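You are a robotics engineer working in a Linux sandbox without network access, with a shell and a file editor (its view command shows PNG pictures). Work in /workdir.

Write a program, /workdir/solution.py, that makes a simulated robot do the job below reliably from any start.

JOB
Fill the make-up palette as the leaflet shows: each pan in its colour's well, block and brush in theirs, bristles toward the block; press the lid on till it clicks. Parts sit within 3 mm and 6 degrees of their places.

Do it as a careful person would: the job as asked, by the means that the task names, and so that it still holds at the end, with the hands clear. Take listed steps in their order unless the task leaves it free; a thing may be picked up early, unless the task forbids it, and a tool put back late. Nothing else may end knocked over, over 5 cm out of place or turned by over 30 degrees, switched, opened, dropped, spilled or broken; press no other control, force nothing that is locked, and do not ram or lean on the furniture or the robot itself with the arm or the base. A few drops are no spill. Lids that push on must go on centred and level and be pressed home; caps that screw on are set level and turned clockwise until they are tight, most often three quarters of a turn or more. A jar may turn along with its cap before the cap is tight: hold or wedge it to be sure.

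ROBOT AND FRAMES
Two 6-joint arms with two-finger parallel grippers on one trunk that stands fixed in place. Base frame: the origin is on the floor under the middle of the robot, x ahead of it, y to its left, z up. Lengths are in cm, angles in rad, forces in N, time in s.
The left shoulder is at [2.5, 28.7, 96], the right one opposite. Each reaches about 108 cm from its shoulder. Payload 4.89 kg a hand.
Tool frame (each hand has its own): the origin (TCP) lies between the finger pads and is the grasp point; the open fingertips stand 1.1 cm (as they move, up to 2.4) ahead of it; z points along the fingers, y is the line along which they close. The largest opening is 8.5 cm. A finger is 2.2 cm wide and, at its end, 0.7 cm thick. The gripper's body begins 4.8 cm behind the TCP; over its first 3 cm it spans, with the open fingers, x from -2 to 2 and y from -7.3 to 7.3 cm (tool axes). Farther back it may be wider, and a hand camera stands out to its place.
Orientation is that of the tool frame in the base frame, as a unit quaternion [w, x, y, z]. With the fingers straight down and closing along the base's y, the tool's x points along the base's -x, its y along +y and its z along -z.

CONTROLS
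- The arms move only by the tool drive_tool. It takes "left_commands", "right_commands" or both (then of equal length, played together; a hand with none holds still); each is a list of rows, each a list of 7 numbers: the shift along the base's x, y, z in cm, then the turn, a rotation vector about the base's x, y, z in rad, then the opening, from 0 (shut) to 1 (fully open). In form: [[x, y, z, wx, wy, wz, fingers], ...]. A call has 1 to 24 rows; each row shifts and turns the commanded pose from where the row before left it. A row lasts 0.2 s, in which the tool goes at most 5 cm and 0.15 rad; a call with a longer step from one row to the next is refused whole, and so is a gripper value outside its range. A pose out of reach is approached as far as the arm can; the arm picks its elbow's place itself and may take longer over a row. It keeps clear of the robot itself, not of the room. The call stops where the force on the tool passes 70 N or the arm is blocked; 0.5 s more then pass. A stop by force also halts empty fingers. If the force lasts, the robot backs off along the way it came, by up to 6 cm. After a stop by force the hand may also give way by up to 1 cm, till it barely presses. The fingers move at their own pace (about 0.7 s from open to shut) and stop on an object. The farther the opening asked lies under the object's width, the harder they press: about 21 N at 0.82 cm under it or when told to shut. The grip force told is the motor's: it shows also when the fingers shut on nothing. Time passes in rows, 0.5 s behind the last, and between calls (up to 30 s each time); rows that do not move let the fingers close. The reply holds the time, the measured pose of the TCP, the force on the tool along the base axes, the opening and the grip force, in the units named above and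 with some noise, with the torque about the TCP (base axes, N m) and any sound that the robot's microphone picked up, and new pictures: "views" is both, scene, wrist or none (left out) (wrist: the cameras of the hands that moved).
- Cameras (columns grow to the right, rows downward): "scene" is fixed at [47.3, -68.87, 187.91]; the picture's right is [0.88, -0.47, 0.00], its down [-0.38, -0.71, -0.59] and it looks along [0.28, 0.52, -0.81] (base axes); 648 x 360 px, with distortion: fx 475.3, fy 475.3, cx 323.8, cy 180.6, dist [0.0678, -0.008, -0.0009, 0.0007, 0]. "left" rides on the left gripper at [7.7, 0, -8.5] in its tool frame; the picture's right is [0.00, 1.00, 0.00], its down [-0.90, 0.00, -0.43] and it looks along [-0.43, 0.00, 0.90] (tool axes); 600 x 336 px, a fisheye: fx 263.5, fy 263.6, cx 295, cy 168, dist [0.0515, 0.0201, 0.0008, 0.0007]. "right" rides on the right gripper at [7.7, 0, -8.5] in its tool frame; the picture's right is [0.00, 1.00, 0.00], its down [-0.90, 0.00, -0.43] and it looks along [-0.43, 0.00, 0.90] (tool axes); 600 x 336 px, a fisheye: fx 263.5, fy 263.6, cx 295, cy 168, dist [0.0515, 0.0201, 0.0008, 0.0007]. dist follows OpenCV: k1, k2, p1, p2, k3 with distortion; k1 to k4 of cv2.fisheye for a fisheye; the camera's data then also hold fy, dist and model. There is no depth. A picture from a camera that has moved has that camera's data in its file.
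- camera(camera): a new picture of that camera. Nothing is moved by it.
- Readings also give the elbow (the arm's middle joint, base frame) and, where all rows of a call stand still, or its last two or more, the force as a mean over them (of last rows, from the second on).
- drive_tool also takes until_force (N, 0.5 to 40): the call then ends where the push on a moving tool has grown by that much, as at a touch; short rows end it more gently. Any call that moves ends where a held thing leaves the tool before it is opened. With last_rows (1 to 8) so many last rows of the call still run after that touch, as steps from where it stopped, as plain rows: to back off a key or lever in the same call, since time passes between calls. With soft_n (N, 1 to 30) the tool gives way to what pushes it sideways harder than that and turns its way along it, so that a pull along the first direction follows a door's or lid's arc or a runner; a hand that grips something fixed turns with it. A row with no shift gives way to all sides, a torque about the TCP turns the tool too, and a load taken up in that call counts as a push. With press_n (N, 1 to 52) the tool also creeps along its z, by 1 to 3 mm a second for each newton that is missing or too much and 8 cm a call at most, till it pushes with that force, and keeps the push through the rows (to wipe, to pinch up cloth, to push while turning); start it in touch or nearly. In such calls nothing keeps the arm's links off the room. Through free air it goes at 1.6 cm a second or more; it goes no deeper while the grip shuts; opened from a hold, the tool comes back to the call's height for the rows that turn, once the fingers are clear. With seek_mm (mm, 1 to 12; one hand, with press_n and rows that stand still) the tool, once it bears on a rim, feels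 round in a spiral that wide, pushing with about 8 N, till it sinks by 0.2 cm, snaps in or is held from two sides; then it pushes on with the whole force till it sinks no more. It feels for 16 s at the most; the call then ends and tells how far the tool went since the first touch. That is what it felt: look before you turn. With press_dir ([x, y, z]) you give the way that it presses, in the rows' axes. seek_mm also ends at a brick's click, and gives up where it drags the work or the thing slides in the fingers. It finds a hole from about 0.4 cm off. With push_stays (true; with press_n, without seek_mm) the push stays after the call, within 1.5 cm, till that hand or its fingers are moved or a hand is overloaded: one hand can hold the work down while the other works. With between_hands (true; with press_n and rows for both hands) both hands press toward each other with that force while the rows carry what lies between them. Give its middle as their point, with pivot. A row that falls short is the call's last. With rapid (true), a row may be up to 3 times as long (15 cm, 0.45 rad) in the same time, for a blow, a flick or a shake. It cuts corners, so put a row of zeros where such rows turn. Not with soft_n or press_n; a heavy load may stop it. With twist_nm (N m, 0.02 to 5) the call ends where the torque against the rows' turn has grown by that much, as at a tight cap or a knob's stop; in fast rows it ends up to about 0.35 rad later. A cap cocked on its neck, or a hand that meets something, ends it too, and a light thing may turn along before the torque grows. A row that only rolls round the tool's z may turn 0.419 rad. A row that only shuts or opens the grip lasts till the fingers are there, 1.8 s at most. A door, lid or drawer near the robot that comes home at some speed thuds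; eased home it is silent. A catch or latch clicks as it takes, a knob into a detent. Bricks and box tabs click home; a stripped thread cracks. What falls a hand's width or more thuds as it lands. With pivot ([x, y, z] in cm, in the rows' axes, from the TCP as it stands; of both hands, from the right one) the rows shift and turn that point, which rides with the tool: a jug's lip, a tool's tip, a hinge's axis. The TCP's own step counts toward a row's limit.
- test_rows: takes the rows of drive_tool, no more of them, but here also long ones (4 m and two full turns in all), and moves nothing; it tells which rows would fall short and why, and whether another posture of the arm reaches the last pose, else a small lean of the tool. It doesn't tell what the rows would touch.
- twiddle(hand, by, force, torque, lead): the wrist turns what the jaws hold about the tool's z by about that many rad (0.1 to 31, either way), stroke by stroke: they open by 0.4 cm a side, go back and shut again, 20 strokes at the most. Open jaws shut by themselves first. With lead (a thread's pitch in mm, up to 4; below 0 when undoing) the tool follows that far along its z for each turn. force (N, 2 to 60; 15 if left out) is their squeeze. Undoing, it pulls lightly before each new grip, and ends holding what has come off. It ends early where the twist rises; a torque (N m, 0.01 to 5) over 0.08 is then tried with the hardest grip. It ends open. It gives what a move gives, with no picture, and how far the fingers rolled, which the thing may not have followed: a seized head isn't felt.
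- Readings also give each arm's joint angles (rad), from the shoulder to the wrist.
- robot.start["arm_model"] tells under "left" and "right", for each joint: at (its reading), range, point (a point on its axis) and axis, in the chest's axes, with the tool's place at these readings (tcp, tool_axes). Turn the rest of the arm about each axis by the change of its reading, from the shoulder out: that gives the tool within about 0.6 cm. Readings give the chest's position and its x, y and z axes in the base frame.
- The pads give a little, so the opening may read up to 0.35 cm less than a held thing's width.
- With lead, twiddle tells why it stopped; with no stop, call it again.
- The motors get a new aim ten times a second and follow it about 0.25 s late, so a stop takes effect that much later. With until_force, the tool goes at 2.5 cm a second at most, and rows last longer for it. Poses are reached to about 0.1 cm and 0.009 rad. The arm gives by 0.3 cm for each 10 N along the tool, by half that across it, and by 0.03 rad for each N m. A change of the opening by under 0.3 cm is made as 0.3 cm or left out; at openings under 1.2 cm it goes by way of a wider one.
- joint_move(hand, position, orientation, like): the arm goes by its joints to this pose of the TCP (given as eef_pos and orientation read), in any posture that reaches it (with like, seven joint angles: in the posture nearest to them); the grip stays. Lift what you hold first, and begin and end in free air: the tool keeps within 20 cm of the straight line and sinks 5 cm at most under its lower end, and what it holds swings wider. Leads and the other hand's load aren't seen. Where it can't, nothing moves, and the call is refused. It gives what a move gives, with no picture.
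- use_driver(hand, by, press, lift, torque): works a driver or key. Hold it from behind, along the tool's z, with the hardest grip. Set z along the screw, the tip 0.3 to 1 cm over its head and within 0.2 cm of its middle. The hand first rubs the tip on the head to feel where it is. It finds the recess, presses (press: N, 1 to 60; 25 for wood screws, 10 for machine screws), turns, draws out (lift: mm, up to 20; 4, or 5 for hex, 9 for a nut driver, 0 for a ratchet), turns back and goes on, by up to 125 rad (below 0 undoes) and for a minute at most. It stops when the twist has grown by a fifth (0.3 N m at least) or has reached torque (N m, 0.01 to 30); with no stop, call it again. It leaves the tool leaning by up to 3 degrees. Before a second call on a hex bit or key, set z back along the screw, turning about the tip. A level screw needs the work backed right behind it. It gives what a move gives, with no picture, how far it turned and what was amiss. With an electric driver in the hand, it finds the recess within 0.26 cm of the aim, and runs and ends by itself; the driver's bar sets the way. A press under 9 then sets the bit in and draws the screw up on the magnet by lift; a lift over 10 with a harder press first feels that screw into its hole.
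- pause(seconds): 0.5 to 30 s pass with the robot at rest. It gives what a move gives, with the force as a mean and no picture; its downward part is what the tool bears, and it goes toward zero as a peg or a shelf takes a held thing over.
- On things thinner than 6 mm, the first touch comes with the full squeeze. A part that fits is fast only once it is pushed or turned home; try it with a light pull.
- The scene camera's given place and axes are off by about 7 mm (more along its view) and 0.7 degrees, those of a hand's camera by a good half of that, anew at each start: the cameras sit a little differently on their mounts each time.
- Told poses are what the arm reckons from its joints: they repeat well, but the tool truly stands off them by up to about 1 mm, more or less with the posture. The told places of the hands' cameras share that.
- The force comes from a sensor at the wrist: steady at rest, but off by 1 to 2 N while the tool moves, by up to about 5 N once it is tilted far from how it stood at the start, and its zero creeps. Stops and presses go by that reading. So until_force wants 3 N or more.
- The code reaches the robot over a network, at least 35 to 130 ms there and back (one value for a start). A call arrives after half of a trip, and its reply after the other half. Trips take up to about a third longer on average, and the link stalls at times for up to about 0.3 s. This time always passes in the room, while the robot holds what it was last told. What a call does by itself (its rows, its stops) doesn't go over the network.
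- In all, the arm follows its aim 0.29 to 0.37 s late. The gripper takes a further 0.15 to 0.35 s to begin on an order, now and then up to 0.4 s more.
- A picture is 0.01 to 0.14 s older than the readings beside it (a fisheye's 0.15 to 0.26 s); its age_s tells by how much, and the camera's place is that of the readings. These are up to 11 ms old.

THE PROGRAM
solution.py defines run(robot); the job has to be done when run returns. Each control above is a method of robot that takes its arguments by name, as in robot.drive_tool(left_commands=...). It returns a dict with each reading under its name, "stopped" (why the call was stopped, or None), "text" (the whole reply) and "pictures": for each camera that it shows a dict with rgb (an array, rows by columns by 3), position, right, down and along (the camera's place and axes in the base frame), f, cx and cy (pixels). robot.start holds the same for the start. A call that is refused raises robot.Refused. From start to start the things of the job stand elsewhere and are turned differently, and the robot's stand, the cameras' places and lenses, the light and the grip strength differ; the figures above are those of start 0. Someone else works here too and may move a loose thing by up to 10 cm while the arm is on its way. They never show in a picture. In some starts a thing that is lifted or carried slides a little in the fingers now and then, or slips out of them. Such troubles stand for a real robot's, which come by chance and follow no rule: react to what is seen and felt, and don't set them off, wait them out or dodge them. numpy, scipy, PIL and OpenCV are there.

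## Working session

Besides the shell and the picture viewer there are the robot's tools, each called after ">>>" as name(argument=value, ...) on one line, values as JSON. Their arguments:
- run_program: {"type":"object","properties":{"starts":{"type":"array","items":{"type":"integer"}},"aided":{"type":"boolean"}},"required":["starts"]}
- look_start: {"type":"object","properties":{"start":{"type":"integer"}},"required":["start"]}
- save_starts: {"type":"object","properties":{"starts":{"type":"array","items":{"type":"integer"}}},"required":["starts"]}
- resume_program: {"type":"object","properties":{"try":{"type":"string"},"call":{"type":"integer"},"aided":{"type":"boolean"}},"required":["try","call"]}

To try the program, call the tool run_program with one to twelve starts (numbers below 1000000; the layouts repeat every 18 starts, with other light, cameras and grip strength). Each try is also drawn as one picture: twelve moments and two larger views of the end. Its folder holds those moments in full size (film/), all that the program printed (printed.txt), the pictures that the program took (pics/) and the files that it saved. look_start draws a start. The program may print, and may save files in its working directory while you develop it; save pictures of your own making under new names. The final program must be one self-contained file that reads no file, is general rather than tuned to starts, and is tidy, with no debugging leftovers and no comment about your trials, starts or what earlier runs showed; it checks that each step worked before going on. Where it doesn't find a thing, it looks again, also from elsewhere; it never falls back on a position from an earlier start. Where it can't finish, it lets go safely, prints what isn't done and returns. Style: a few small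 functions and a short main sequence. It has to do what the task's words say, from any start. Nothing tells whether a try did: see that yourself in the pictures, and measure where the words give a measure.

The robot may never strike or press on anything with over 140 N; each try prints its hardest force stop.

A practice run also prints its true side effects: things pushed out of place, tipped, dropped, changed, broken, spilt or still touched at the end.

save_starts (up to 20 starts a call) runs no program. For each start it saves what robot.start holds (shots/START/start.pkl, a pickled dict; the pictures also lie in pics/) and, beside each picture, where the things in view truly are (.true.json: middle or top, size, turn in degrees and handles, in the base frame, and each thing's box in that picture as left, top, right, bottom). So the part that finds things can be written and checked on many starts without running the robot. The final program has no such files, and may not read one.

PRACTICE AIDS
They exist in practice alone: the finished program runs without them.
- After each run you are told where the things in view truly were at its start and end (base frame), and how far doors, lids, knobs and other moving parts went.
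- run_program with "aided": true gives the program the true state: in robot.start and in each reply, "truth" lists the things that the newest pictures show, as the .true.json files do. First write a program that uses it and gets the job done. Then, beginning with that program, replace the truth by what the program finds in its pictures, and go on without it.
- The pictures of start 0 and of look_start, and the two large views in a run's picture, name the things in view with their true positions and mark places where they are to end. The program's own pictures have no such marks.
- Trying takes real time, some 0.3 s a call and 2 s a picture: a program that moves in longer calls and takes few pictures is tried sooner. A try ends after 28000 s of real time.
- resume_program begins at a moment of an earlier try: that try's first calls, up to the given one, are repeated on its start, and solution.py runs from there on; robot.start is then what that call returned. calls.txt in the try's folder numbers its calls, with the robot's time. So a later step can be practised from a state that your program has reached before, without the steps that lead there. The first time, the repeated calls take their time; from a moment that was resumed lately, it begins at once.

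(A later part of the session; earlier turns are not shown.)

```bash
cd /workdir/src; cat f_steps.py dev.py; cat ../mk.py ../lg.py ../rp.py 2>/dev/null; ls ..
```

```text
# ---------------------------------------------------------------------- looking

def middle(pose):
    return pose[:3, 3].copy()


def locate_case(robot, arm):
    """Find the case from afar, then from close by."""
    scene = arm.scene
    table = plane((85, 5), (30, 45), scene.height + PLATE_TOP, 0.3)
    score, pose = search_case(View(robot.start['pictures']['scene']), table, range(-180, 180, 3))
    for centre in [middle(pose)] * int(score > 0.45) + [(80, y, scene.height) for y in (10, -10, 30)]:
        view = arm.look(centre, 26)
        score, pose = search_case(view, plane(centre, (26, 26), scene.height + PLATE_TOP, 0.25), range(-180, 180, 3))
        pose, share = fit([view], pose, case_model(), (0.8, 0.5, 0.3, 0.2), SPACE)
        log('case', f'{score:.2f} {share:.2f}', pstr(pose), terr('case', pose))  # dev
        if share > 0.7:
            scene.poses['case'] = flat(*middle(pose), yaw_of(pose))
            scene.height = pose[2, 3]
            return
    raise Trouble('the case is not to be seen')


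def feel_height(arm):
    """Touch the case's plate between its wells, which tells the table's height."""
    scene = arm.scene
    spot = apply(scene.poses['case'], (-2.8, 2.2 * np.sign(np.sin(np.radians(yaw_of(scene.poses['case'])))), PLATE_TOP))
    tools = [flat(*spot) @ grip.tool for grip in make_grips(0, (0, 0), 0, 0, 0)]
    tool = next((tool for tool in tools if arm.reaches(raised(tool, HOVER))), tools[-1])
    arm.opening = 0.0
    arm.go(raised(tool, 2))
    if not arm.lower(raised(tool, -2), 3, 0.15):
        raise Trouble('the case was not felt')
    arm.drive([], rest=2)
    scene.height = apply(arm.pose(), hand_points(0))[:, 2].min() - PLATE_TOP
    log('height', scene.height, arm.angles(tool).round(), arm.reading[arm.side + '_contact_force'])  # dev
    scene.poses['case'][2, 3] = scene.height
    arm.drive([raised(arm.pose(), 3)])


def overlook(arm, shift=0):
    """Two pictures of this arm's side of the table."""
    case = middle(arm.scene.poses['case'])
    return [arm.look(case + (ahead + shift, (27 + shift) * arm.outward, 0), 27) for ahead in (-12, 5)]


def tune_camera(arm, views):
    """Learn how the hand's camera sits, and the colour of the light, from these and more pictures of the empty case."""
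    scene, close = arm.scene, []
    for yaw, tilt in ((-50, 0), (0, 25), (50, 0), (25, 15), (-25, 15), (0, 0)):
        close.append(arm.look(middle(scene.poses['case']), 20, yaw * arm.outward, tilt))
        if len(close) >= 3:
            mount, case, agreeing = calibrate(views + close, scene.poses['case'])
            log('mount', arm.side, mstr(mount), pstr(case), terr('case', case), agreeing)  # dev
            if agreeing >= 4:
                arm.mount, arm.white, scene.poses['case'] = mount, plate_colour(close, case), case
                for view in views:
                    view.white = arm.white
                return
    raise Trouble(f'the {arm.side} camera could not be tuned')


def front_view(arm, shift=0):
    return arm.look(middle(arm.scene.poses['case']) + (shift - 17, 0, 0), 27)


def take_stock(scene, views):
    """Note all that is still loose on the table."""
    loose = [name for name in PARTS if name not in scene.seated]
    for name in loose:
        scene.forget(name)
    scene.find_fixtures(views)
    scene.find_parts(views, (20, 29), loose)


def follow_case(scene, view):
    """Refit the case to a picture. Tells whether it still stands where it stood."""
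    pose, share = fit([view], scene.poses['case'], case_model(scene.seated), (0.4, 0.2, 0.1))
    log(' case', f'{share:.2f}', mstr(inverse(scene.poses['case']) @ pose), terr('case', pose))  # dev
    if share > 0.5:
        scene.poses['case'] = pose
    return share > 0.5


def survey(arms, shift=0):
    """Look over the whole table anew."""
    scene, arm = arms[0].scene, arms[0]
    view = arm.look(middle(scene.poses['case']), 26)
    if not follow_case(scene, view):
        around = plane(middle(scene.poses['case']), (28, 28), scene.height + PLATE_TOP, 0.25)
        scene.poses['case'] = search_case(view, around, yaw_of(scene.poses['case']) + np.arange(-44, 45, 2))[1]
        view = arm.look(middle(scene.poses['case']), 26)
        scene.poses['case'] = fit([view], scene.poses['case'], case_model(scene.seated), (1, 0.6))[0]
        if not follow_case(scene, view):
            raise Trouble('the case is not to be seen')
    take_stock(scene, [front_view(arm, shift), view] + overlook(arms[0], shift) + overlook(arms[1], shift))


def set_up(robot, arms):
    locate_case(robot, arms[1])
    feel_height(arms[1])
    views = []
    for arm in arms[::-1]:
        views += overlook(arm)
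        tune_camera(arm, views[-2:])
    take_stock(arms[0].scene, [front_view(arms[0])] + views)


# ------------------------------------------------------------ taking and placing

def nearest(name, pose, other):
    """Of the poses that look alike, the one most like another."""
    return min(variants(name, pose), key=lambda variant: np.abs(variant - other)[:3, :3].sum())


def aim(move, name):
    """Hover over the thing and look at it closely. Gives its pose, or None if the grip no longer fits."""
    arm, grip, scene = move.arm, move.grip, move.arm.scene
    arm.opening = min(grip.opening / FULL_OPENING, 1)
    view = arm.go(raised(move.source @ grip.skew @ grip.tool, HOVER), picture=True)
    if name == 'lid':
        pose, share = fit([view], move.source, lid_model, (0.6, 0.3, 0.15))
        seen = scene.keep(name, share, pose, 0.5)
    else:
        near = [other for other in (scene.poses.keys() & PARTS) - scene.seated if distance(scene.poses[other], move.source) < 6]
        seen = name in scene.find_parts([view], (11, 11), sorted(near))
    if not seen:
        scene.forget(name)
        raise Trouble(f'the {name} is not where it was')
    source = nearest(name, scene.poses[name], move.source)
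    room = scene.clearance(apply(source @ grip.skew @ grip.tool, hand_points(grip.opening)), but=name)
    log(' aim', mstr(inverse(move.source) @ source), f'room {room:.2f}')  # dev
    return source if room > 0 and np.abs(source - move.source).max() < 0.8 and (source - move.source)[:3, :3].max() < 0.2 else None


def take(move, name, source, banned):
    """Go down round the thing, shut the fingers and lift it. Gives its pose in the tool's frame."""
    arm, grip = move.arm, move.grip
    tool = source @ grip.skew @ grip.tool
    arm.drive(arm.line(arm.pose(), raised(tool, 1.5), 1), rest=1)
    arm.lower(tool, 4, 0.25)
    log(' down', mstr(inverse(tool) @ arm.pose()), bool(arm.reading['stopped']), arm.reading[arm.side + '_contact_force'])  # dev
    if arm.pose()[2, 3] < tool[2, 3] + 0.25:
        arm.set_gap(grip.width - (0.35 if name == 'block' else 0.9))
        log(' gap', arm.gap(), arm.reading[arm.side + '_finger_force'], arm.reading[arm.side + '_contact_force'])  # dev
        if arm.holds(grip.width):
            held = inverse(grip.tool)
            shift = (inverse(arm.pose()) @ source @ grip.skew)[:3, 3]
            held[[0, 2], 3] = shift[[0, 2]]
            return held
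        arm.set_gap(grip.opening)
    banned.append(tool)
    arm.drive([raised(arm.pose(), HOVER)])
    raise Trouble(f'the fingers did not get round the {name}')


def in_hand(view, name, held):
    """The thing's pose in the tool's frame; it may have slid along the pads or turned between them."""
    pose, share = fit([view], view.tool @ held, MODEL[name], (0.5, 0.3, 0.15, 0.1), IN_FINGERS)
    log(' held', f'{share:.2f}', mstr(inverse(view.tool @ held) @ pose), terr(name, pose), 'gap', view.gap)  # dev
    return inverse(view.tool) @ pose if share > 0.5 else held


def set_down(move, name, held):
    """Carry the thing over its target, look, and lower it. Gives its pose in the tool's frame and in the room."""
    arm, scene, target = move.arm, move.arm.scene, move.target
    for _ in range(4):
        view = arm.go(raised(target @ inverse(held), HOVER), TRAVEL + 1.5 * (name == 'lid'), picture=True)
        if not arm.holds(move.grip.width):
            raise Trouble(f'the {name} slipped out')
        if move.final:
            if not follow_case(scene, view):
                raise Trouble('the case is not where it was')
            target = nearest(name, scene.seat(name), target)
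        held = in_hand(view, name, held)
        tool = target @ inverse(held)
        if move.final and _ == 0:  # dev
            DEV['k'] = DEV.get('k', -1) + 1; off = [(.15, 0), (0, .15), (-.25, 0), (0, -.25), (.2, .2), (-.15, -.15), (.35, 0), (0, .35)][DEV['k'] % 8]; tool = flat(*off, 0) @ tool; log('NOTE off', off)  # dev
        arm.drive(arm.line(arm.pose(), raised(tool, 1.2), 1), rest=1)
        log(' above', mstr(inverse(target) @ arm.pose() @ held))  # dev
        arm.lower(raised(tool, -0.4), 4, 0.12)
        short = (arm.pose() @ held)[2, 3] - target[2, 3]
        log(' in', mstr(inverse(target) @ arm.pose() @ held), bool(arm.reading['stopped']), arm.reading[arm.side + '_contact_force'])  # dev
        if move.final and short > 0.2:
            arm.drive([], rest=2, press_n=8, seek_mm=5, press_dir=[0, 0, -1])
            short = (arm.pose() @ held)[2, 3] - target[2, 3]
            log(' seek', mstr(inverse(target) @ arm.pose() @ held), arm.reading[arm.side + '_contact_force'], arm.reading['text'].split('1.0]]')[-1].strip(), terr('case', scene.poses['case']))  # dev
        if name == 'lid':
            arm.lower(raised(arm.pose(), -2), 25, 0.15)
            log(' press', mstr(inverse(target) @ arm.pose() @ held))  # dev
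            return target
        if short < 0.2 or not move.final:
            return target
    raise Trouble(f'the {name} does not go in')


def let_go(arm, grip):
    arm.set_gap(grip.width + 0.5)
    arm.drive(arm.line(arm.pose(), raised(arm.pose(), HOVER), 1.2), rest=3, picture=True)
    return arm.view()


def put_back(move, name, held, source):
    """Lay the thing down where it was taken from."""
    arm = move.arm
    if arm.holds(move.grip.width):
        tool = source @ move.grip.skew @ inverse(held)
        arm.go(raised(tool, HOVER))
        arm.lower(raised(tool, -0.3), 4, 0.2)
    let_go(arm, move.grip)


def sits(scene, view, name):
    """Whether a picture shows the thing in its place."""
    pose, share = fit([view], scene.seat(name), MODEL[name], (0.3, 0.15, 0.1))
    off, angle = scene.off_seat(name, pose)
    free, q = fit([view], pose, MODEL[name], (0.15, 0.1), SPACE)  # dev
    log(' sits', name, f'{share:.2f} {off:.2f} {angle:.1f}', f'free {q:.2f}', mstr(inverse(scene.seat(name)) @ free), terr(name, scene.seat(name)))  # dev
    return share > 0.5 and off < 0.25 and angle < 5


def shift(arms, name, banned):
    """Make the thing's next move."""
    scene = arms[0].scene
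    move = plan(arms, name, banned)
    log('MOVE', name, desc(move))  # dev
    source = aim(move, name)
    if source is None:
        return
    held = take(move, name, source, banned)
    scene.forget(name)
    try:
        target = set_down(move, name, held)
    except Trouble:
        put_back(move, name, held, source)
        scene.poses[name] = source
        raise
    view = let_go(move.arm, move.grip)
    if not move.final:
        scene.poses[name] = target
    elif sits(scene, view, name):
        scene.poses[name] = target
        scene.seated.add(name)
    else:
        raise Trouble(f'the {name} does not sit in its place')


def fill(arms):
    scene, banned, tries = arms[0].scene, {name: [] for name in PARTS + ['lid']}, dict.fromkeys(PARTS + ['lid'], 0)
    for _ in range(40):
        todo = [name for name in PARTS if name not in scene.seated] or ['lid']
        name = min(todo, key=lambda name: tries[name])
        if 'lid' in scene.seated or tries[name] >= 3 or DEV.get('k', 0) >= 7:
            return
        try:
            if name not in scene.poses:
                survey(arms)
            if name not in scene.poses:
                raise Trouble(f'the {name} is not to be seen')
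            shift(arms, name, banned[name])
        except Trouble as trouble:
            log('TROUBLE', trouble)  # dev
            tries[name] += 1


def run(robot):
    robot = Recorder(robot)  # dev
    scene = Scene()
    arms = [Arm(robot, side, scene) for side in ('left', 'right')]
    arms[0].partner, arms[1].partner = arms[1], arms[0]
    try:
        set_up(robot, arms)
        fill(arms)
    except (Trouble, robot.Refused) as trouble:
        print(f'Stopped: {trouble}.')
    except Exception:  # dev
        log(traceback.format_exc())  # dev
    for arm in arms:
        arm.park()
    undone = [name for name in PARTS + ['lid'] if name not in scene.seated]
    print('Not in place: ' + ', '.join(undone) if undone else 'The palette is filled and shut.')
import pickle, traceback
DEV = {'t': 0, 'n': 0, 'truth': {}, 'out': []}
np.set_printoptions(suppress=True, linewidth=200)
def mstr(m): return f"{m[:3,3].round(2)} {np.degrees(Rotation.from_matrix(m[:3,:3]).as_rotvec()).round(1)}"
def pstr(p): return f"{p[:3,3].round(2)} yaw {yaw_of(p):.1f} lean {lean_of(p):.0f}"
def log(*a):
    line = f"{DEV['n']:3d} {DEV['t']:4.0f}s " + ' '.join(map(str, a))
    if DEV.get('live'): open('log.txt', 'a').write(line + '\n')
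    elif not DEV.get('quiet'): print(line)
def desc(m):
    a = m.arm.angles(m.source @ m.grip.skew @ m.grip.tool); b = m.arm.angles(m.target @ m.grip.tool)
    return f"{m.arm.side[0].upper()}{a[1]:.0f}/{a[0]:.0f}>{b[0]:.0f}c{m.cost:.1f}" + ('w' if m.grip.width > 5 else '') + (f'[tw{yaw_of(m.grip.skew):.0f} ro{lean_of(m.grip.skew):.0f}]' if not np.allclose(m.grip.skew, np.eye(4)) else '') + ('' if m.final else ' relay')
def terr(name, pose):
    t = DEV['truth'].get(name)
    if not t or name == 'leaflet': return ''
    mid = apply(pose, (1.1 * (name == 'brush'), 0, 0 if name in ('lid', 'case') else SIZE[name][2] / 2))
    e = mid - t['centre']
    if name in ('lid', 'case'): e[2] = pose[2, 3] - t['foot_top_z'][0]
    return f"E{e.round(2)} {wrap(yaw_of(pose) - t['yaw'] - 90 * (name == 'brush'), SAME_AFTER.get(name, 180)):.0f}" + (f" tilt{t['tilt']}" if t['tilt'] else '')
class Recorder:
    def __init__(s, robot):
        s.robot, s.start, s.Refused = robot, robot.start, robot.Refused
        DEV['live'] = type(robot).__name__ != 'Replay'
        s.note('start', {}, robot.start)
    def note(s, name, kw, r):
        DEV['t'] = r.get('time_s', DEV['t'])
        for t in r.get('truth') or []:
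            DEV['truth'][t['name'].replace(' pan', '').replace('palette ', '').replace('blending ', '').replace('lip ', '').replace(' refill', '')] = t
        if DEV['live']:
            slim = {**r, 'pictures': {k: {**p, 'rgb': None} for k, p in (r.get('pictures') or {}).items()}}
            pickle.dump((name, kw, slim), open('calls.pkl', 'ab'))
    def __getattr__(s, name):
        def call(**kw):
            r = getattr(s.robot, name)(**kw); DEV['n'] += 1; s.note(name, kw, r)
            if r.get('heard'): log('HEARD', r['heard'])
            return r
        return call
import sys,glob,re
src='\n\n'.join(open(f).read() for f in sorted(glob.glob('/workdir/src/[a-z]_*.py')))
if 'final' in sys.argv: src=''.join(l for l in src.splitlines(True) if not l.rstrip().endswith('# dev'))
else: src+='\n\n'+open('/workdir/src/dev.py').read()
compile(src,'solution.py','exec'); open('/workdir/solution.py','w').write(src); print(len(src.splitlines()),'lines')
import sys,re,glob
def brief(f,pat=None):
    out=[];cur=''
    for l in open(f):
        m=re.match(r'\s*(\d+)\s+(\d+)s (.*)',l.rstrip())
        if not m: cur+=' '+l.strip()[:150]; continue
        n,t,x=m.groups(); x=x.strip(); w=x.split()[0]
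        nums=re.findall(r'-?\d+\.?\d*',x)
        if w=='MOVE': out.append(cur); cur=f'{n} {t}s '+x[5:]
        elif w=='in': cur+=f' in{nums[2]}'
        elif w=='seek': cur+=f' seek{nums[2]}'
        elif w=='press': cur+=f' press{nums[2]}'
        elif w=='down' and abs(float(nums[2]))>.1: cur+=f' down{nums[2]}'
        elif w=='gap': cur+=f' g{nums[0]}'
        elif w=='held': cur+=f' h{nums[0]}'
        elif w=='case' and float(nums[0])<.8: cur+=f' case{nums[0]}'
        elif w=='sits': cur+=' sits '+' '.join(nums[:3])
        elif w in('TROUBLE','short','HEARD','Traceback','NOTE'): cur+=' !'+x.replace('TROUBLE ','')[:90]
        elif w=='keep' and 'leaflet' in x: cur+=' [survey]'
        elif w=='part' and x.endswith('-'): cur+=' -'+x.split()[1]
    out.append(cur)
    return [o for o in out if not pat or re.search(pat,o)]
if __name__=='__main__':
    for f in sorted(glob.glob(f'runs/{sys.argv[1]}/log.txt')):
        print('==',f); print('\n'.join(brief(f,sys.argv[2] if len(sys.argv)>2 else None)))
from tl import *
import tl,os,re
def load(run):
    d=f'/workdir/runs/{run}'; f=open(d+'/calls.pkl','rb'); C=[]
    while True:
        try: C.append(pickle.load(f))
        except EOFError: break
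    pics=sorted(glob.glob(d+'/pics/*.png'),key=lambda p:int(os.path.basename(p).split('_')[0]))
    pics=[p for p in pics if not os.path.basename(p).startswith('000')]; i=0
    for n,(name,kw,r) in enumerate(C):
        for k,p in r['pictures'].items():
            if n==0: p['file']=f'{d}/pics/000_{k}.png'
            else:
                p['file']=pics[i]; i+=1; assert p['file'].endswith(k+'.png'),(n,k,p['file'])
    return C
def full(r):
    for p in r['pictures'].values():
        if p['rgb'] is None: p['rgb']=np.array(Image.open(p['file']).convert('RGB'))
    return r
class Done(BaseException): pass
class Replay:
    class Refused(Exception): pass
    def __init__(s,C,upto=10**9): s.C=C; s.i=0; s.start=full(C[0][2]); s.upto=min(upto,len(C)-1)
    def __getattr__(s,name):
        def call(**kw):
            s.i+=1
            if s.i>s.upto: raise Done()
            return full(s.C[s.i][2])
        return call
def source(run):
    """the run's own program as a module dict"""
    g={}; exec(compile(open(f'/workdir/runs/{run}/solution.py').read(),'sol','exec'),g); return g
def harvest(run,funcs,upto=10**9):
    """replay the run's own program; record the arguments and results of some functions"""
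    import copy
    g=source(run); g['DEV']['quiet']=True; out=[]
    def wrapf(name,f):
        def w(*a,**k):
            rec=dict(f=name,n=g['DEV']['n'],truth=dict(g['DEV']['truth']),args=[pack(x) for x in a]); out.append(rec)
            r=f(*a,**k); rec['res']=pack(r); rec['after']=[pack(x) for x in a if type(x).__name__=='Scene']; return r
        return w
    def pack(x):
        t=type(x).__name__
        if t=='View': return dict(view=1,lens={**x.lens,'rgb':None},mount=x.mount.copy(),white=x.white,tool=x.tool,gap=x.gap)
        if t=='Scene': return dict(scene=1,poses={k:v.copy() for k,v in x.poses.items()},seated=set(x.seated),height=x.height)
        if t=='Move': return dict(move=1,side=x.arm.side,grip=x.grip._asdict(),source=x.source,target=x.target,final=x.final,scene=pack(x.arm.scene))
        if t=='Arm': return x.side
        if isinstance(x,np.ndarray): return x.copy()
        if isinstance(x,list): return [pack(y) for y in x]
        return x
    for n in funcs: g[n]=wrapf(n,g[n])
    try: g['run'](Replay(load(run),upto))
    except Done: pass
    return out
def unview(d):
    return View({**d['lens'],'rgb':np.array(Image.open(d['lens']['file']).convert('RGB'))},d['mount'],d['white'],d['tool'],d['gap'])
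def unscene(d):
    s=Scene(); s.poses=dict(d['poses']); s.seated=set(d['seated']); s.height=d['height']; return s
def draw(v,items,c,r=45,k=4,text=''):
    M=np.array([[-k,0,k*(r+c[0])],[0,-k,k*(r+c[1])]],float); im=cv2.warpAffine(v.rgb,M,(2*r*k,2*r*k),flags=cv2.INTER_CUBIC).clip(0,255).astype(np.uint8)
    for px,col in items:
        for p in px: cv2.circle(im,tuple(np.round((M@[*p,1])*8).astype(int)),9,col,-1,cv2.LINE_AA,3)
    cv2.putText(im,text,(3,14),0,.5,(255,255,0),1)
    return im
def modelpx(v,pose,model): return np.vstack([v.pixels(apply(pose,e[:,:3])) for e,_ in model(v,pose)])
def foundpx(v,pose,model,reach=.1): return np.vstack([find_edges(v,pose,e,s,reach)[1] for e,s in model(v,pose)])
if __name__=='__main__':
    for run in sys.argv[1:]:
        pickle.dump(harvest(run,['in_hand','follow_case','sits','aim','take_stock','set_down','take']),open(f'data/h{run}.pkl','wb'))
built.py
cal0.py
data
geo.py
lg.py
lib0.py
lib1.py
m1.py
m2.py
m3.py
mk.py
pics
rp.py
runs
shots
solution.py
src
start0
t1.py
t10.py
t11.py
t12.py
t13.py
t14.py
t15.py
t16.py
t17.py
t18.py
t19.py
t2.py
t3.py
t4.py
t5.py
t6.py
t7.py
t8.py
t9.py
tl.py
tmp
```

```bash
cd /workdir; cat tl.py; ls runs data; python3 lg.py '012_start3' ; sed -n 1,60p runs/012_start3/log.txt; cat t16.py t18.py
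```

```text
import sys,pickle,glob,numpy as np,cv2
from PIL import Image
G={}
def build():
    return '\n\n'.join(open(f).read() for f in sorted(glob.glob('/workdir/src/[a-z]_*.py'))+['/workdir/src/dev.py'])
exec(compile(build(),'built.py','exec'),globals())
open('/workdir/built.py','w').write(build())
def toolpose(r,side):
    w,x,y,z=r[side+'_orientation']; return frame(r[side+'_eef_pos'],Rotation.from_quat([x,y,z,w]).as_matrix())
def mk(r,side=None,mount=np.eye(4),white=200):
    side=side or list(r['pictures'])[0]
    if side=='scene': return View(r['pictures'][side])
    return View(r['pictures'][side],mount,white,toolpose(r,side),r[side+'_finger_gap'])
def data(s): return pickle.load(open(f'/workdir/data/v{s}.pkl','rb'))
def truth(V):
    T={}
    for r in V.values():
        for t in r['truth']: T[t['name'].replace(' pan','').replace('palette ','').replace('blending ','').replace('lip ','').replace(' refill','')]=t
    return T
def sheet(ims,n,f='tmp/sheet.png'):
    ims=[np.clip(i,0,255).astype(np.uint8) for i in ims]; ims=[np.dstack([i]*3) if i.ndim==2 else i for i in ims]
    while len(ims)%n: ims.append(np.zeros_like(ims[0]))
    Image.fromarray(np.vstack([np.hstack(ims[i:i+n]) for i in range(0,len(ims),n)])).save('/workdir/'+f)
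np.set_printoptions(suppress=True,linewidth=200)

def mkc(r,c):
    side=list(r['pictures'])[0]; return mk(r,side,c[side],c['w'+side])
def tpose(T,n):
    t=T[n]; p=flat(*t['centre'][:2],t['foot_top_z'][0],t['yaw'])
    return p@flat(0,-1.1,0,90) if n=='brush' else p
data:
cal.pkl
col.pkl
h012_start0.pkl
h012_start1.pkl
h012_start3.pkl
h012_start7.pkl
v0.pkl
v1.pkl
v10.pkl
v11.pkl
v12.pkl
v13.pkl
v14.pkl
v15.pkl
v16.pkl
v17.pkl
v2.pkl
v3.pkl
v4.pkl
v5.pkl
v6.pkl
v7.pkl
v8.pkl
v9.pkl
world.pkl

runs:
002_start0
003_start2
004_start7
005_start7
006_start7
007_start7
008_start0
008_start2
008_start4
008_start6
009_start1
009_start10
009_start11
009_start12
009_start13
009_start14
009_start15
009_start3
009_start5
009_start7
009_start8
009_start9
010_start16
010_start17
011_start0
011_start1
011_start3
011_start7
012_start0
012_start1
012_start3
012_start7
013_start0
013_start7
== runs/012_start3/log.txt
 case0.73 [survey]
18 47s black L5/45>-3c0.3 g2.81 h0.75 in0.07 sits 1.00 0.06 0.2
27 88s brown R0/65>57c2.4 relay g2.81 h0.50 in0.
37 112s brown L5/-33>-3c0.4 -brown !the brown is not where it was
39 120s beige L0/9>-3c0.1 g2.81 h0.60 in0.53 h0.63 in0.43 h0.60 in0.55 h0.73 in0.08 sits 0.80 0.04 0.5
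57 157s white L0/14>-3c0.5 -purple g2.81 h0.53 in0.51 h0.45 in0.52 h0.65 in0.06 sits 1.00 0.06 0.2
72 188s pink L5/-7>-3c0.2 g2.81 h0.71 in0.45 h0.74 in0.06 sits 0.82 0.04 0.6
84 213s red L-0/9>-3c0.4 -block g2.81 h0.61 in0.45 h0.58 in0.04 sits 1.00 0.06 0.4
96 238s orange L25/-44>-3c1.1 g2.81 h0.93 in0.49 h0.95 in0.47 h0.95 in0.08 sits 1.00 0.06 1.1
111 270s yellow L30/19>-3c4.0 g2.84 h0.93 in0.42 h0.93 in0.04 sits 0.86 0.04 1.0
123 295s purple L0/-1>-3c0.2 g2.81 h0.73 in0.08 sits 1.00 0.00 0.5
132 315s blue L0/11>-3c0.4 -teal g2.81 h0.77 in0.41 h0.74 in0.46 h0.74 in0.49 h0.83 in0.52 !the blue does not go in
152 357s teal L0/2>-3c0.0 g2.81 h0.73 in0.52 h0.73 in0.5 h0.76 in0.49 h0.80 in0.52 !the teal does not go in
172 396s green R20/30>27c2.2 relay g2.81 h0.82 in0.02
182 420s green L0/-63>-3c0.2 g2.81 h0.72 in0.39 h0.74 in0.09 sits 1.00 0.05 0.5
195 448s brush R15/-5>27c8.1w relay g7.21 h0.95 in0.04
205 473s brush L0/-63>-3c0.2 g1.0 h0.96 in0.08 sits 0.95 0.04 0.4
215 497s block L10/0>-3c2.5 g3.76 h0.39 in0.25 h0.10 in0.06 sits 0.83 0.06 1.7 [survey]
234 541s brown L5/-32>-3c0.5 g2.81 h0.52 in0.08 sits 1.00 0.04 0.5
244 575s blue L0/11>-3c0.4 -teal g2.81 h0.83 in0.45 h0.81 in0.04 sits 1.00 0.02 0.7
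256 600s teal L-0/2>-3c0.3 g2.81 h0.81 in0.4 h0.83 in0.07 sits 1.00 0.04 0.3
268 624s lid L0/-83>-93c0.8 g1.0 h0.87 in0.14 !HEARD snap press0.02 right_finger_gap: 8.48 right_finger_force: 0.1 right_joint angles: [-0.326, -0.117, 0.0, 2.164, 2.047, 1.569, -0.326] right_elbow: [1.6, -39.81, 138.2] left joints allow a turn about the tool's z of: [1.571, -4.363] chest position: [0.01, 0.01, 96.02] chest axes: [[1.0, 0.0, 0.0], [0.0, 1.0, 0.0], [0.0, 0.0, 1.0]] heard: snap stopped in row 10 (left hand): the force on the tool changed by as much as was asked; the commanded pose now lies on the row's line, as far along as t sits 0.96 0.03 0.2
  2    6s case 0.73 0.99 [89.14 13.03 74.34] yaw -92.7 lean 0 E[0.54 0.03 0.34] 0
  5   14s height 74.06768386331547 [-0. 30.  0.] [0.4, 1.4, 0.6]
 11   27s mount right [ 0.   -0.38  0.05] [ 0.2 -0.1  0.1] [88.73 13.01 74.07] yaw -92.8 lean 0 E[0.13 0.01 0.07] 0 4
 17   44s mount left [-0.27  0.3   0.05] [-0.2 -0.1 -0.1] [88.6  13.11 74.07] yaw -92.8 lean 0 E[0.   0.11 0.07] 0 5
 18   47s keep leaflet 0.55 [100.1   11.86  74.07] yaw 0.0 lean 0 
 18   47s keep left tray 0.70 [83.53 36.53 74.07] yaw -90.0 lean 0 
 18   47s keep right tray 0.77 [ 83.66 -12.59  74.07] yaw -89.9 lean 0 
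 18   47s keep lid 0.99 [68.39 13.56 74.07] yaw -83.3 lean 0 E[-0.01  0.06  0.07] -0
 18   47s  part black 0.82 [84.79 39.45 74.47] yaw -45.2 lean 0 E[-0.01  0.05  0.12] 1
 18   47s  part brown 0.67 [ 84.95 -23.54  74.07] yaw -25.5 lean 0 E[ 0.15 -0.14  0.12] 1
 18   47s  part beige 0.67 [81.54 49.06 74.07] yaw 9.0 lean 0 E[-0.16 -0.04  0.12] 1
 18   47s  part white 0.76 [ 74.81 -14.05  74.47] yaw 14.4 lean 0 E[ 0.11 -0.05  0.12] 1
 18   47s  part pink 0.68 [81.2  -9.28 74.47] yaw -7.0 lean 0 E[ 0.1  -0.08  0.12] 3
 18   47s  part red 0.80 [86.9  33.21 74.47] yaw 8.6 lean 0 E[0.   0.01 0.12] -0
 18   47s  part orange 0.48 [ 79.14 -25.96  74.07] yaw -44.0 lean 0 E[ 0.24 -0.16  0.12] 1
 18   47s  part yellow 0.72 [73.6  41.55 74.47] yaw 18.9 lean 0 E[-0.    0.05  0.12] -0
 18   47s  part purple 0.69 [75.44 -9.26 74.47] yaw -0.4 lean 0 E[ 0.14 -0.06  0.12] 1
 18   47s  part blue 0.78 [75.31 33.22 74.47] yaw 11.2 lean 0 E[0.01 0.02 0.12] -1
 18   47s  part teal 0.75 [81.1  33.21 74.47] yaw 0.6 lean 0 E[0.   0.01 0.12] -0
 18   47s  part green 0.69 [96.97 -3.74 74.07] yaw 29.8 lean 0 E[ 0.17 -0.04  0.12] -0
 18   47s  part brush 0.78 [ 97.75 -11.07  74.07] yaw -94.8 lean 0 E[ 0.16 -0.06  0.07] 0
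 18   47s  part block 0.81 [92.23 31.16 74.47] yaw 0.5 lean 0 E[-0.07  0.06  0.12] 0
 18   47s MOVE black L5/45>-3c0.3
 19   72s  part black 0.97 [84.81 39.41 74.47] yaw -46.3 lean 0 E[0.01 0.01 0.12] -0
 19   72s  aim [-0.02 -0.04  0.  ] [ 0.   0.  -1.1] room 1.99
 21   75s  down [-0.06  0.   -0.01] [0.1 0.1 0.1] None [0.0, -0.4, 0.5]
 22   77s  gap 2.81 29.8 [0.0, -0.3, 0.5]
 23   80s  case 0.95 [-0.   -0.01  0.  ] [ 0.  0. -0.] E[-0.01  0.12  0.07] 0
 23   80s  held 0.75 [-0.09  0.02  0.  ] [-0.   1.2  0. ] E[ 0.01 -0.07  0.04] 0 gap 2.81
 24   82s  above [ 0.04 -0.03  1.26] [ 0.3 -0.4 -0.1]
 25   85s  in [ 0.01 -0.05  0.07] [ 0.3  0.2 -0.1] stopped in row 14 (left hand): the force on the tool changed by as much as was asked; the commanded pose now lies on the row's line, as far along as the tool got [0.6, -0.3, 1.2]
 27   88s  sits black 1.00 0.06 0.2 free 1.00 [-0.02  0.35 -0.54] [-2.2  0.  -0.2] E[0.   0.01 0.02] 0
 27   88s MOVE brown R0/65>57c2.4 relay
 29   96s  part brown 0.54 [ 84.93 -23.49  74.07] yaw -24.7 lean 0 E[ 0.13 -0.09  0.12] 1
 29   96s  aim [0.03 0.03 0.  ] [0.  0.  0.7] room 0.75
 31   99s  down [-0.03  0.04  0.02] [0.1 0.1 0.2] None [0.0, 0.3, 0.6]
 32  100s  gap 2.81 25.7 [0.0, 0.5, 0.7]
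 33  104s  held 0.50 [ 0.12 -0.06  0.  ] [ 0.   0.1 -0. ] E[0.08 0.09 0.02] 0 tilt1 gap 2.81
 34  105s  above [-0.1  -0.05  1.19] [-0.2  0.1 -0.1]
 35  109s  in [0.06 0.02 0.  ] [-0.2  0.1  0.4] stopped in row 14 (right hand): the force on the tool changed by as much as was asked; the commanded pose now lies on the row's line, as far along as the tool got [0.4, -0.4, 1.3]
 37  112s MOVE brown L5/-33>-3c0.4
 39  120s  part brown 0.00 -
 39  120s TROUBLE the brown is not where it was
 39  120s MOVE beige L0/9>-3c0.1
 40  124s  part beige 0.38 [81.68 49.12 74.07] yaw 7.5 lean 0 E[-0.02  0.02  0.12] -1
 40  124s  aim [0.15 0.04 0.  ] [ 0.   0.  -1.6] room 1.72
 42  128s  down [ 0.01 -0.07  0.01] [0.2 0.  0. ] None [0.3, 0.0, 0.7]
 43  129s  gap 2.81 23.7 [0.8, -0.2, 0.7]
 44  132s  case 0.95 [0.04 0.02 0.  ] [ 0.  0. -0.] E[0.01 0.08 0.07] 0
 44  132s  held 0.60 [-0.08  0.04 -0.  ] [-0.  -0.1  0. ] E[-0.04 -0.01  0.12] 0 tilt1 gap 2.81
 45  134s  above [0.06 0.01 1.19] [-0.3 -0.1 -0.1]
 46  136s  in [ 0.04 -0.02  0.53] [ 0.3  0.3 -0.1] stopped in row 9 (left hand): the force on the tool changed by as much as was asked; the commanded pose now lies on the row's line, as far along as the tool got [-0.4, 0.3, 0.7]
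 47  138s  case 0.95 [-0.   -0.01  0.  ] [ 0.  0. -0.] E[0.01 0.08 0.07] 0
 47  138s  held 0.63 [-0.    0.03  0.  ] [-0.  -0.1  0. ] E[-0.07 -0.01  0.1 ] 0 tilt1 gap 2.81
 48  139s  above [-0.02  0.04  1.26] [ 0.3  0.2 -0. ]
 49  142s  in [-0.05  0.03  0.43] [ 0.2  0.1 -0. ] stopped in row 9 (left hand): the force on the tool changed by as much as was asked; the commanded pose now lies on the row's line, as far along as the tool got [-0.8, 0.0, 0.5]
 50  144s  case 0.95 [-0.  0.  0.] [ 0.  0. -0.] E[0.01 0.09 0.07] 0
 50  144s  held 0.60 [-0.    0.02  0.  ] [-0.  -0.1  0. ] E[-0.05  0.    0.09] 0 tilt1 gap 2.81
 51  145s  above [ 0.07 -0.06  1.16] [ 0.1 -0.1  0.1]
 52  147s  in [ 0.08 -0.03  0.55] [ 0.1 -0.1  0.1] stopped in row 8 (left hand): the force on the tool changed by as much as was asked; the commanded pose now lies on the row's line, as far along as the tool got [-0.3, 0.0, 0.5]
from rp import *
ims=[]
for run,ns in (('012_start3',(44,137,157,62)),('012_start7',(121,141,161,56)),('012_start0',(23,150,170,190))):
    H=pickle.load(open(f'data/h{run}.pkl','rb'))
    for n in ns:
        h=min((h for h in H if h['f']=='in_hand'),key=lambda h:abs(h['n']-n)); v=unview(h['args'][0]); name=h['args'][1]; pose=v.tool@h['res']
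        ims.append(draw(v,[(modelpx(v,pose,MODEL[name]),(0,255,0)),(foundpx(v,pose,MODEL[name],.2),(255,0,0))],v.pixels(apply(pose,[0,0,1])),r=50,k=3,text=f"{run[4:]} {h['n']} {name}"))
sheet(ims,4)
from rp import *
ims=[]
for run,ns in (('012_start7',(210,191)),('012_start0',(240,230)),('012_start1',(195,)),('012_start3',(220,273))):
    H=pickle.load(open(f'data/h{run}.pkl','rb'))
    for n in ns:
        h=min((h for h in H if h['f']=='in_hand'),key=lambda h:abs(h['n']-n)); v=unview(h['args'][0]); name=h['args'][1]; pose=v.tool@h['res']
        r,k=(75,2) if name!='lid' else (150,1)
        ims.append(draw(v,[(modelpx(v,pose,MODEL[name]),(0,255,0))],v.pixels(apply(pose,[0,0,1])),r=r,k=k,text=f"{run[4:]} {h['n']} {name}"))
for run,n in (('012_start0',140),('012_start0',305),('012_start3',39),('012_start3',133),('012_start1',200)):
    C=load(run); r=full(C[n][2]); assert r['pictures'],(run,n); v=mk(r)
    ims.append(draw(v,[],(300,160),r=75,k=2,text=f'{run[4:]} {n}'))
sheet(ims,4)
```

View /workdir/start0/pics/000_scene.png

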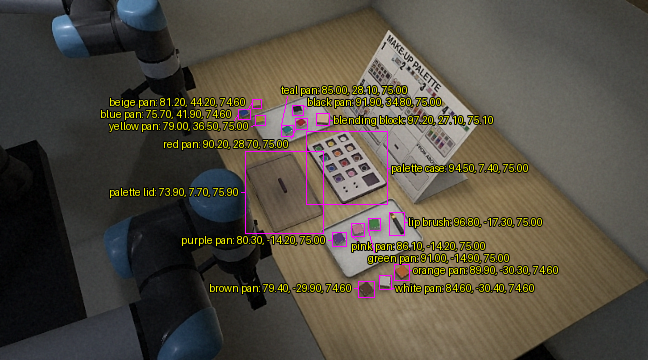

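```bash
cd /workdir; python3 t16.py; cp tmp/sheet.png tmp/s16.png; python3 t18.py; cp tmp/sheet.png tmp/s18.png; python3 lg.py '013*'
```

```text
== runs/013_start0/log.txt
 case0.75 [survey]
18 49s black L30/-11>-1c1.3 g2.81 h0.90 !NOTE off (0.15, 0) in0.52 seek0.04 sits 1.00 0.33 1.0 !the black does not sit in its place
28 104s brown R-0/6>59c2.6 relay -white g2.81 h0.75 in-0.
38 129s brown L25/-31>-1c0.8 g2.81 h0.86 !NOTE off (0, 0.15) in0.61 seek0.07 sits 1.00 0.10 0.3
49 156s beige L20/-20>-1c0.9 g2.81 h0.88 !NOTE off (-0.25, 0) in0.47 seek-0.01 sits 0.64 0.34 0.1 !the beige does not sit in its place
59 196s white R0/-37>59c2.2 relay -orange g2.81 h0.77 in-0.01
69 221s white L15/-31>-1c0.3 g2.81 case0.47 !the case is not where it was
79 247s pink L20/-10>-1c0.6 g2.81 case0.44 !the case is not where it was
88 269s red L10/10>-1c0.3 g2.81 case0.46 !the case is not where it was
97 291s orange R0/7>-31c2.0 relay g2.81 h0.86 in-0.02
107 314s orange L10/-31>-1c0.3 g2.81 case0.46 !the case is not where it was
117 341s yellow L20/-12>-1c3.9 g2.81 case0.42 !the case is not where it was
126 364s purple L10/-0>-1c0.4 -pink g2.81 case0.49 !the case is not where it was
135 386s blue L0/94>-1c0.5 g2.81 case0.49 !the case is not where it was
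144 413s teal L0/9>-1c0.1 -red g2.81 case0.45 !the case is not where it was
153 434s green L30/-21>-1c1.2 g2.81 case0.45 !the case is not where it was
162 458s brush R25/84>-1c1.3 -brush !the brush is not where it was
164 466s block L35/-35>-1c1.7 g3.79 case0.50 !the case is not where it was case0.47 [survey]
182 514s black L25/1>-1c1.2 -black !the black is not where it was
184 545s beige L15/-0>-1c0.7 g2.81 h0.64 !NOTE off (0, -0.25) in0.99 seek0.77 !the beige slipped out
195 566s white L15/-32>-1c0.3 g2.81 h0.73 !NOTE off (0.2, 0.2) in0.6 seek0.06 sits 0.91 0.06 0.2
205 591s pink L20/-11>-1c0.6 g2.81 h0.97 !NOTE off (-0.15, -0.15) in0.51 seek-0.02 sits 0.36 0.23 0.6 !the pink does not sit in its place
215 629s red L10/11>-1c0.3 g2.83 case0.45 !the case is not where it was
224 652s orange L5/-30>-1c0.2 g2.81 case0.43 !the case is not where it was
233 677s yellow L20/-12>-1c4.2 g2.81 case0.51 h0.90 !NOTE off (0.35, 0) in0.56 seek0.05 sits 0.41 0.01 0.7 !the yellow does not sit in its place
243 715s purple L10/-0>-0c0.4 g2.81 case0.43 !the case is not where it was
252 737s blue L0/95>-0c0.5 g2.81 case0.46 !the case is not where it was
261 764s teal L0/9>-0c0.1 -red g2.81 case0.49 !the case is not where it was
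270 786s green L30/-21>-0c1.2 g2.81 case0.43 !the case is not where it was
279 809s brush R25/84>-0c1.3 -brush !the brush is not where it was
281 819s block L30/-36>-0c1.4 g3.79 case0.46 !the case is not where it was case0.51 [survey] -yellow
298 866s black L25/0>-0c1.2 -pink g2.81 case0.39 !the case is not where it was
308 916s beige L15/1>-0c4.4 -beige !the beige is not where it was
309 918s pink L15/0>-0c0.5 g2.81 case0.41 !the case is not where it was
318 938s red L10/11>-0c0.3 g2.83 case0.45 !the case is not where it was
327 959s orange L5/-30>-0c0.2 g2.81 case0.46 !the case is not where it was case0.52 [survey] -orange
343 1002s yellow L5/-1>-0c0.2 g1.97 !the fingers did not get round the yellow
350 1044s purple L10/0>-0c0.4 g2.81 case0.41 !the case is not where it was
359 1066s blue L0/95>-0c0.5 g2.81 case0.49 !the case is not where it was
368 1092s teal L-0/7>-0c0.1 -red g2.81 case0.49 !the case is not where it was
377 1117s green L35/-22>-0c1.5 g2.81 case0.65 h0.95 !NOTE off (0, 0.35) in0.54 seek0.01 sits 1.00 0.05 0.2
== runs/013_start7/log.txt
 case0.73
```

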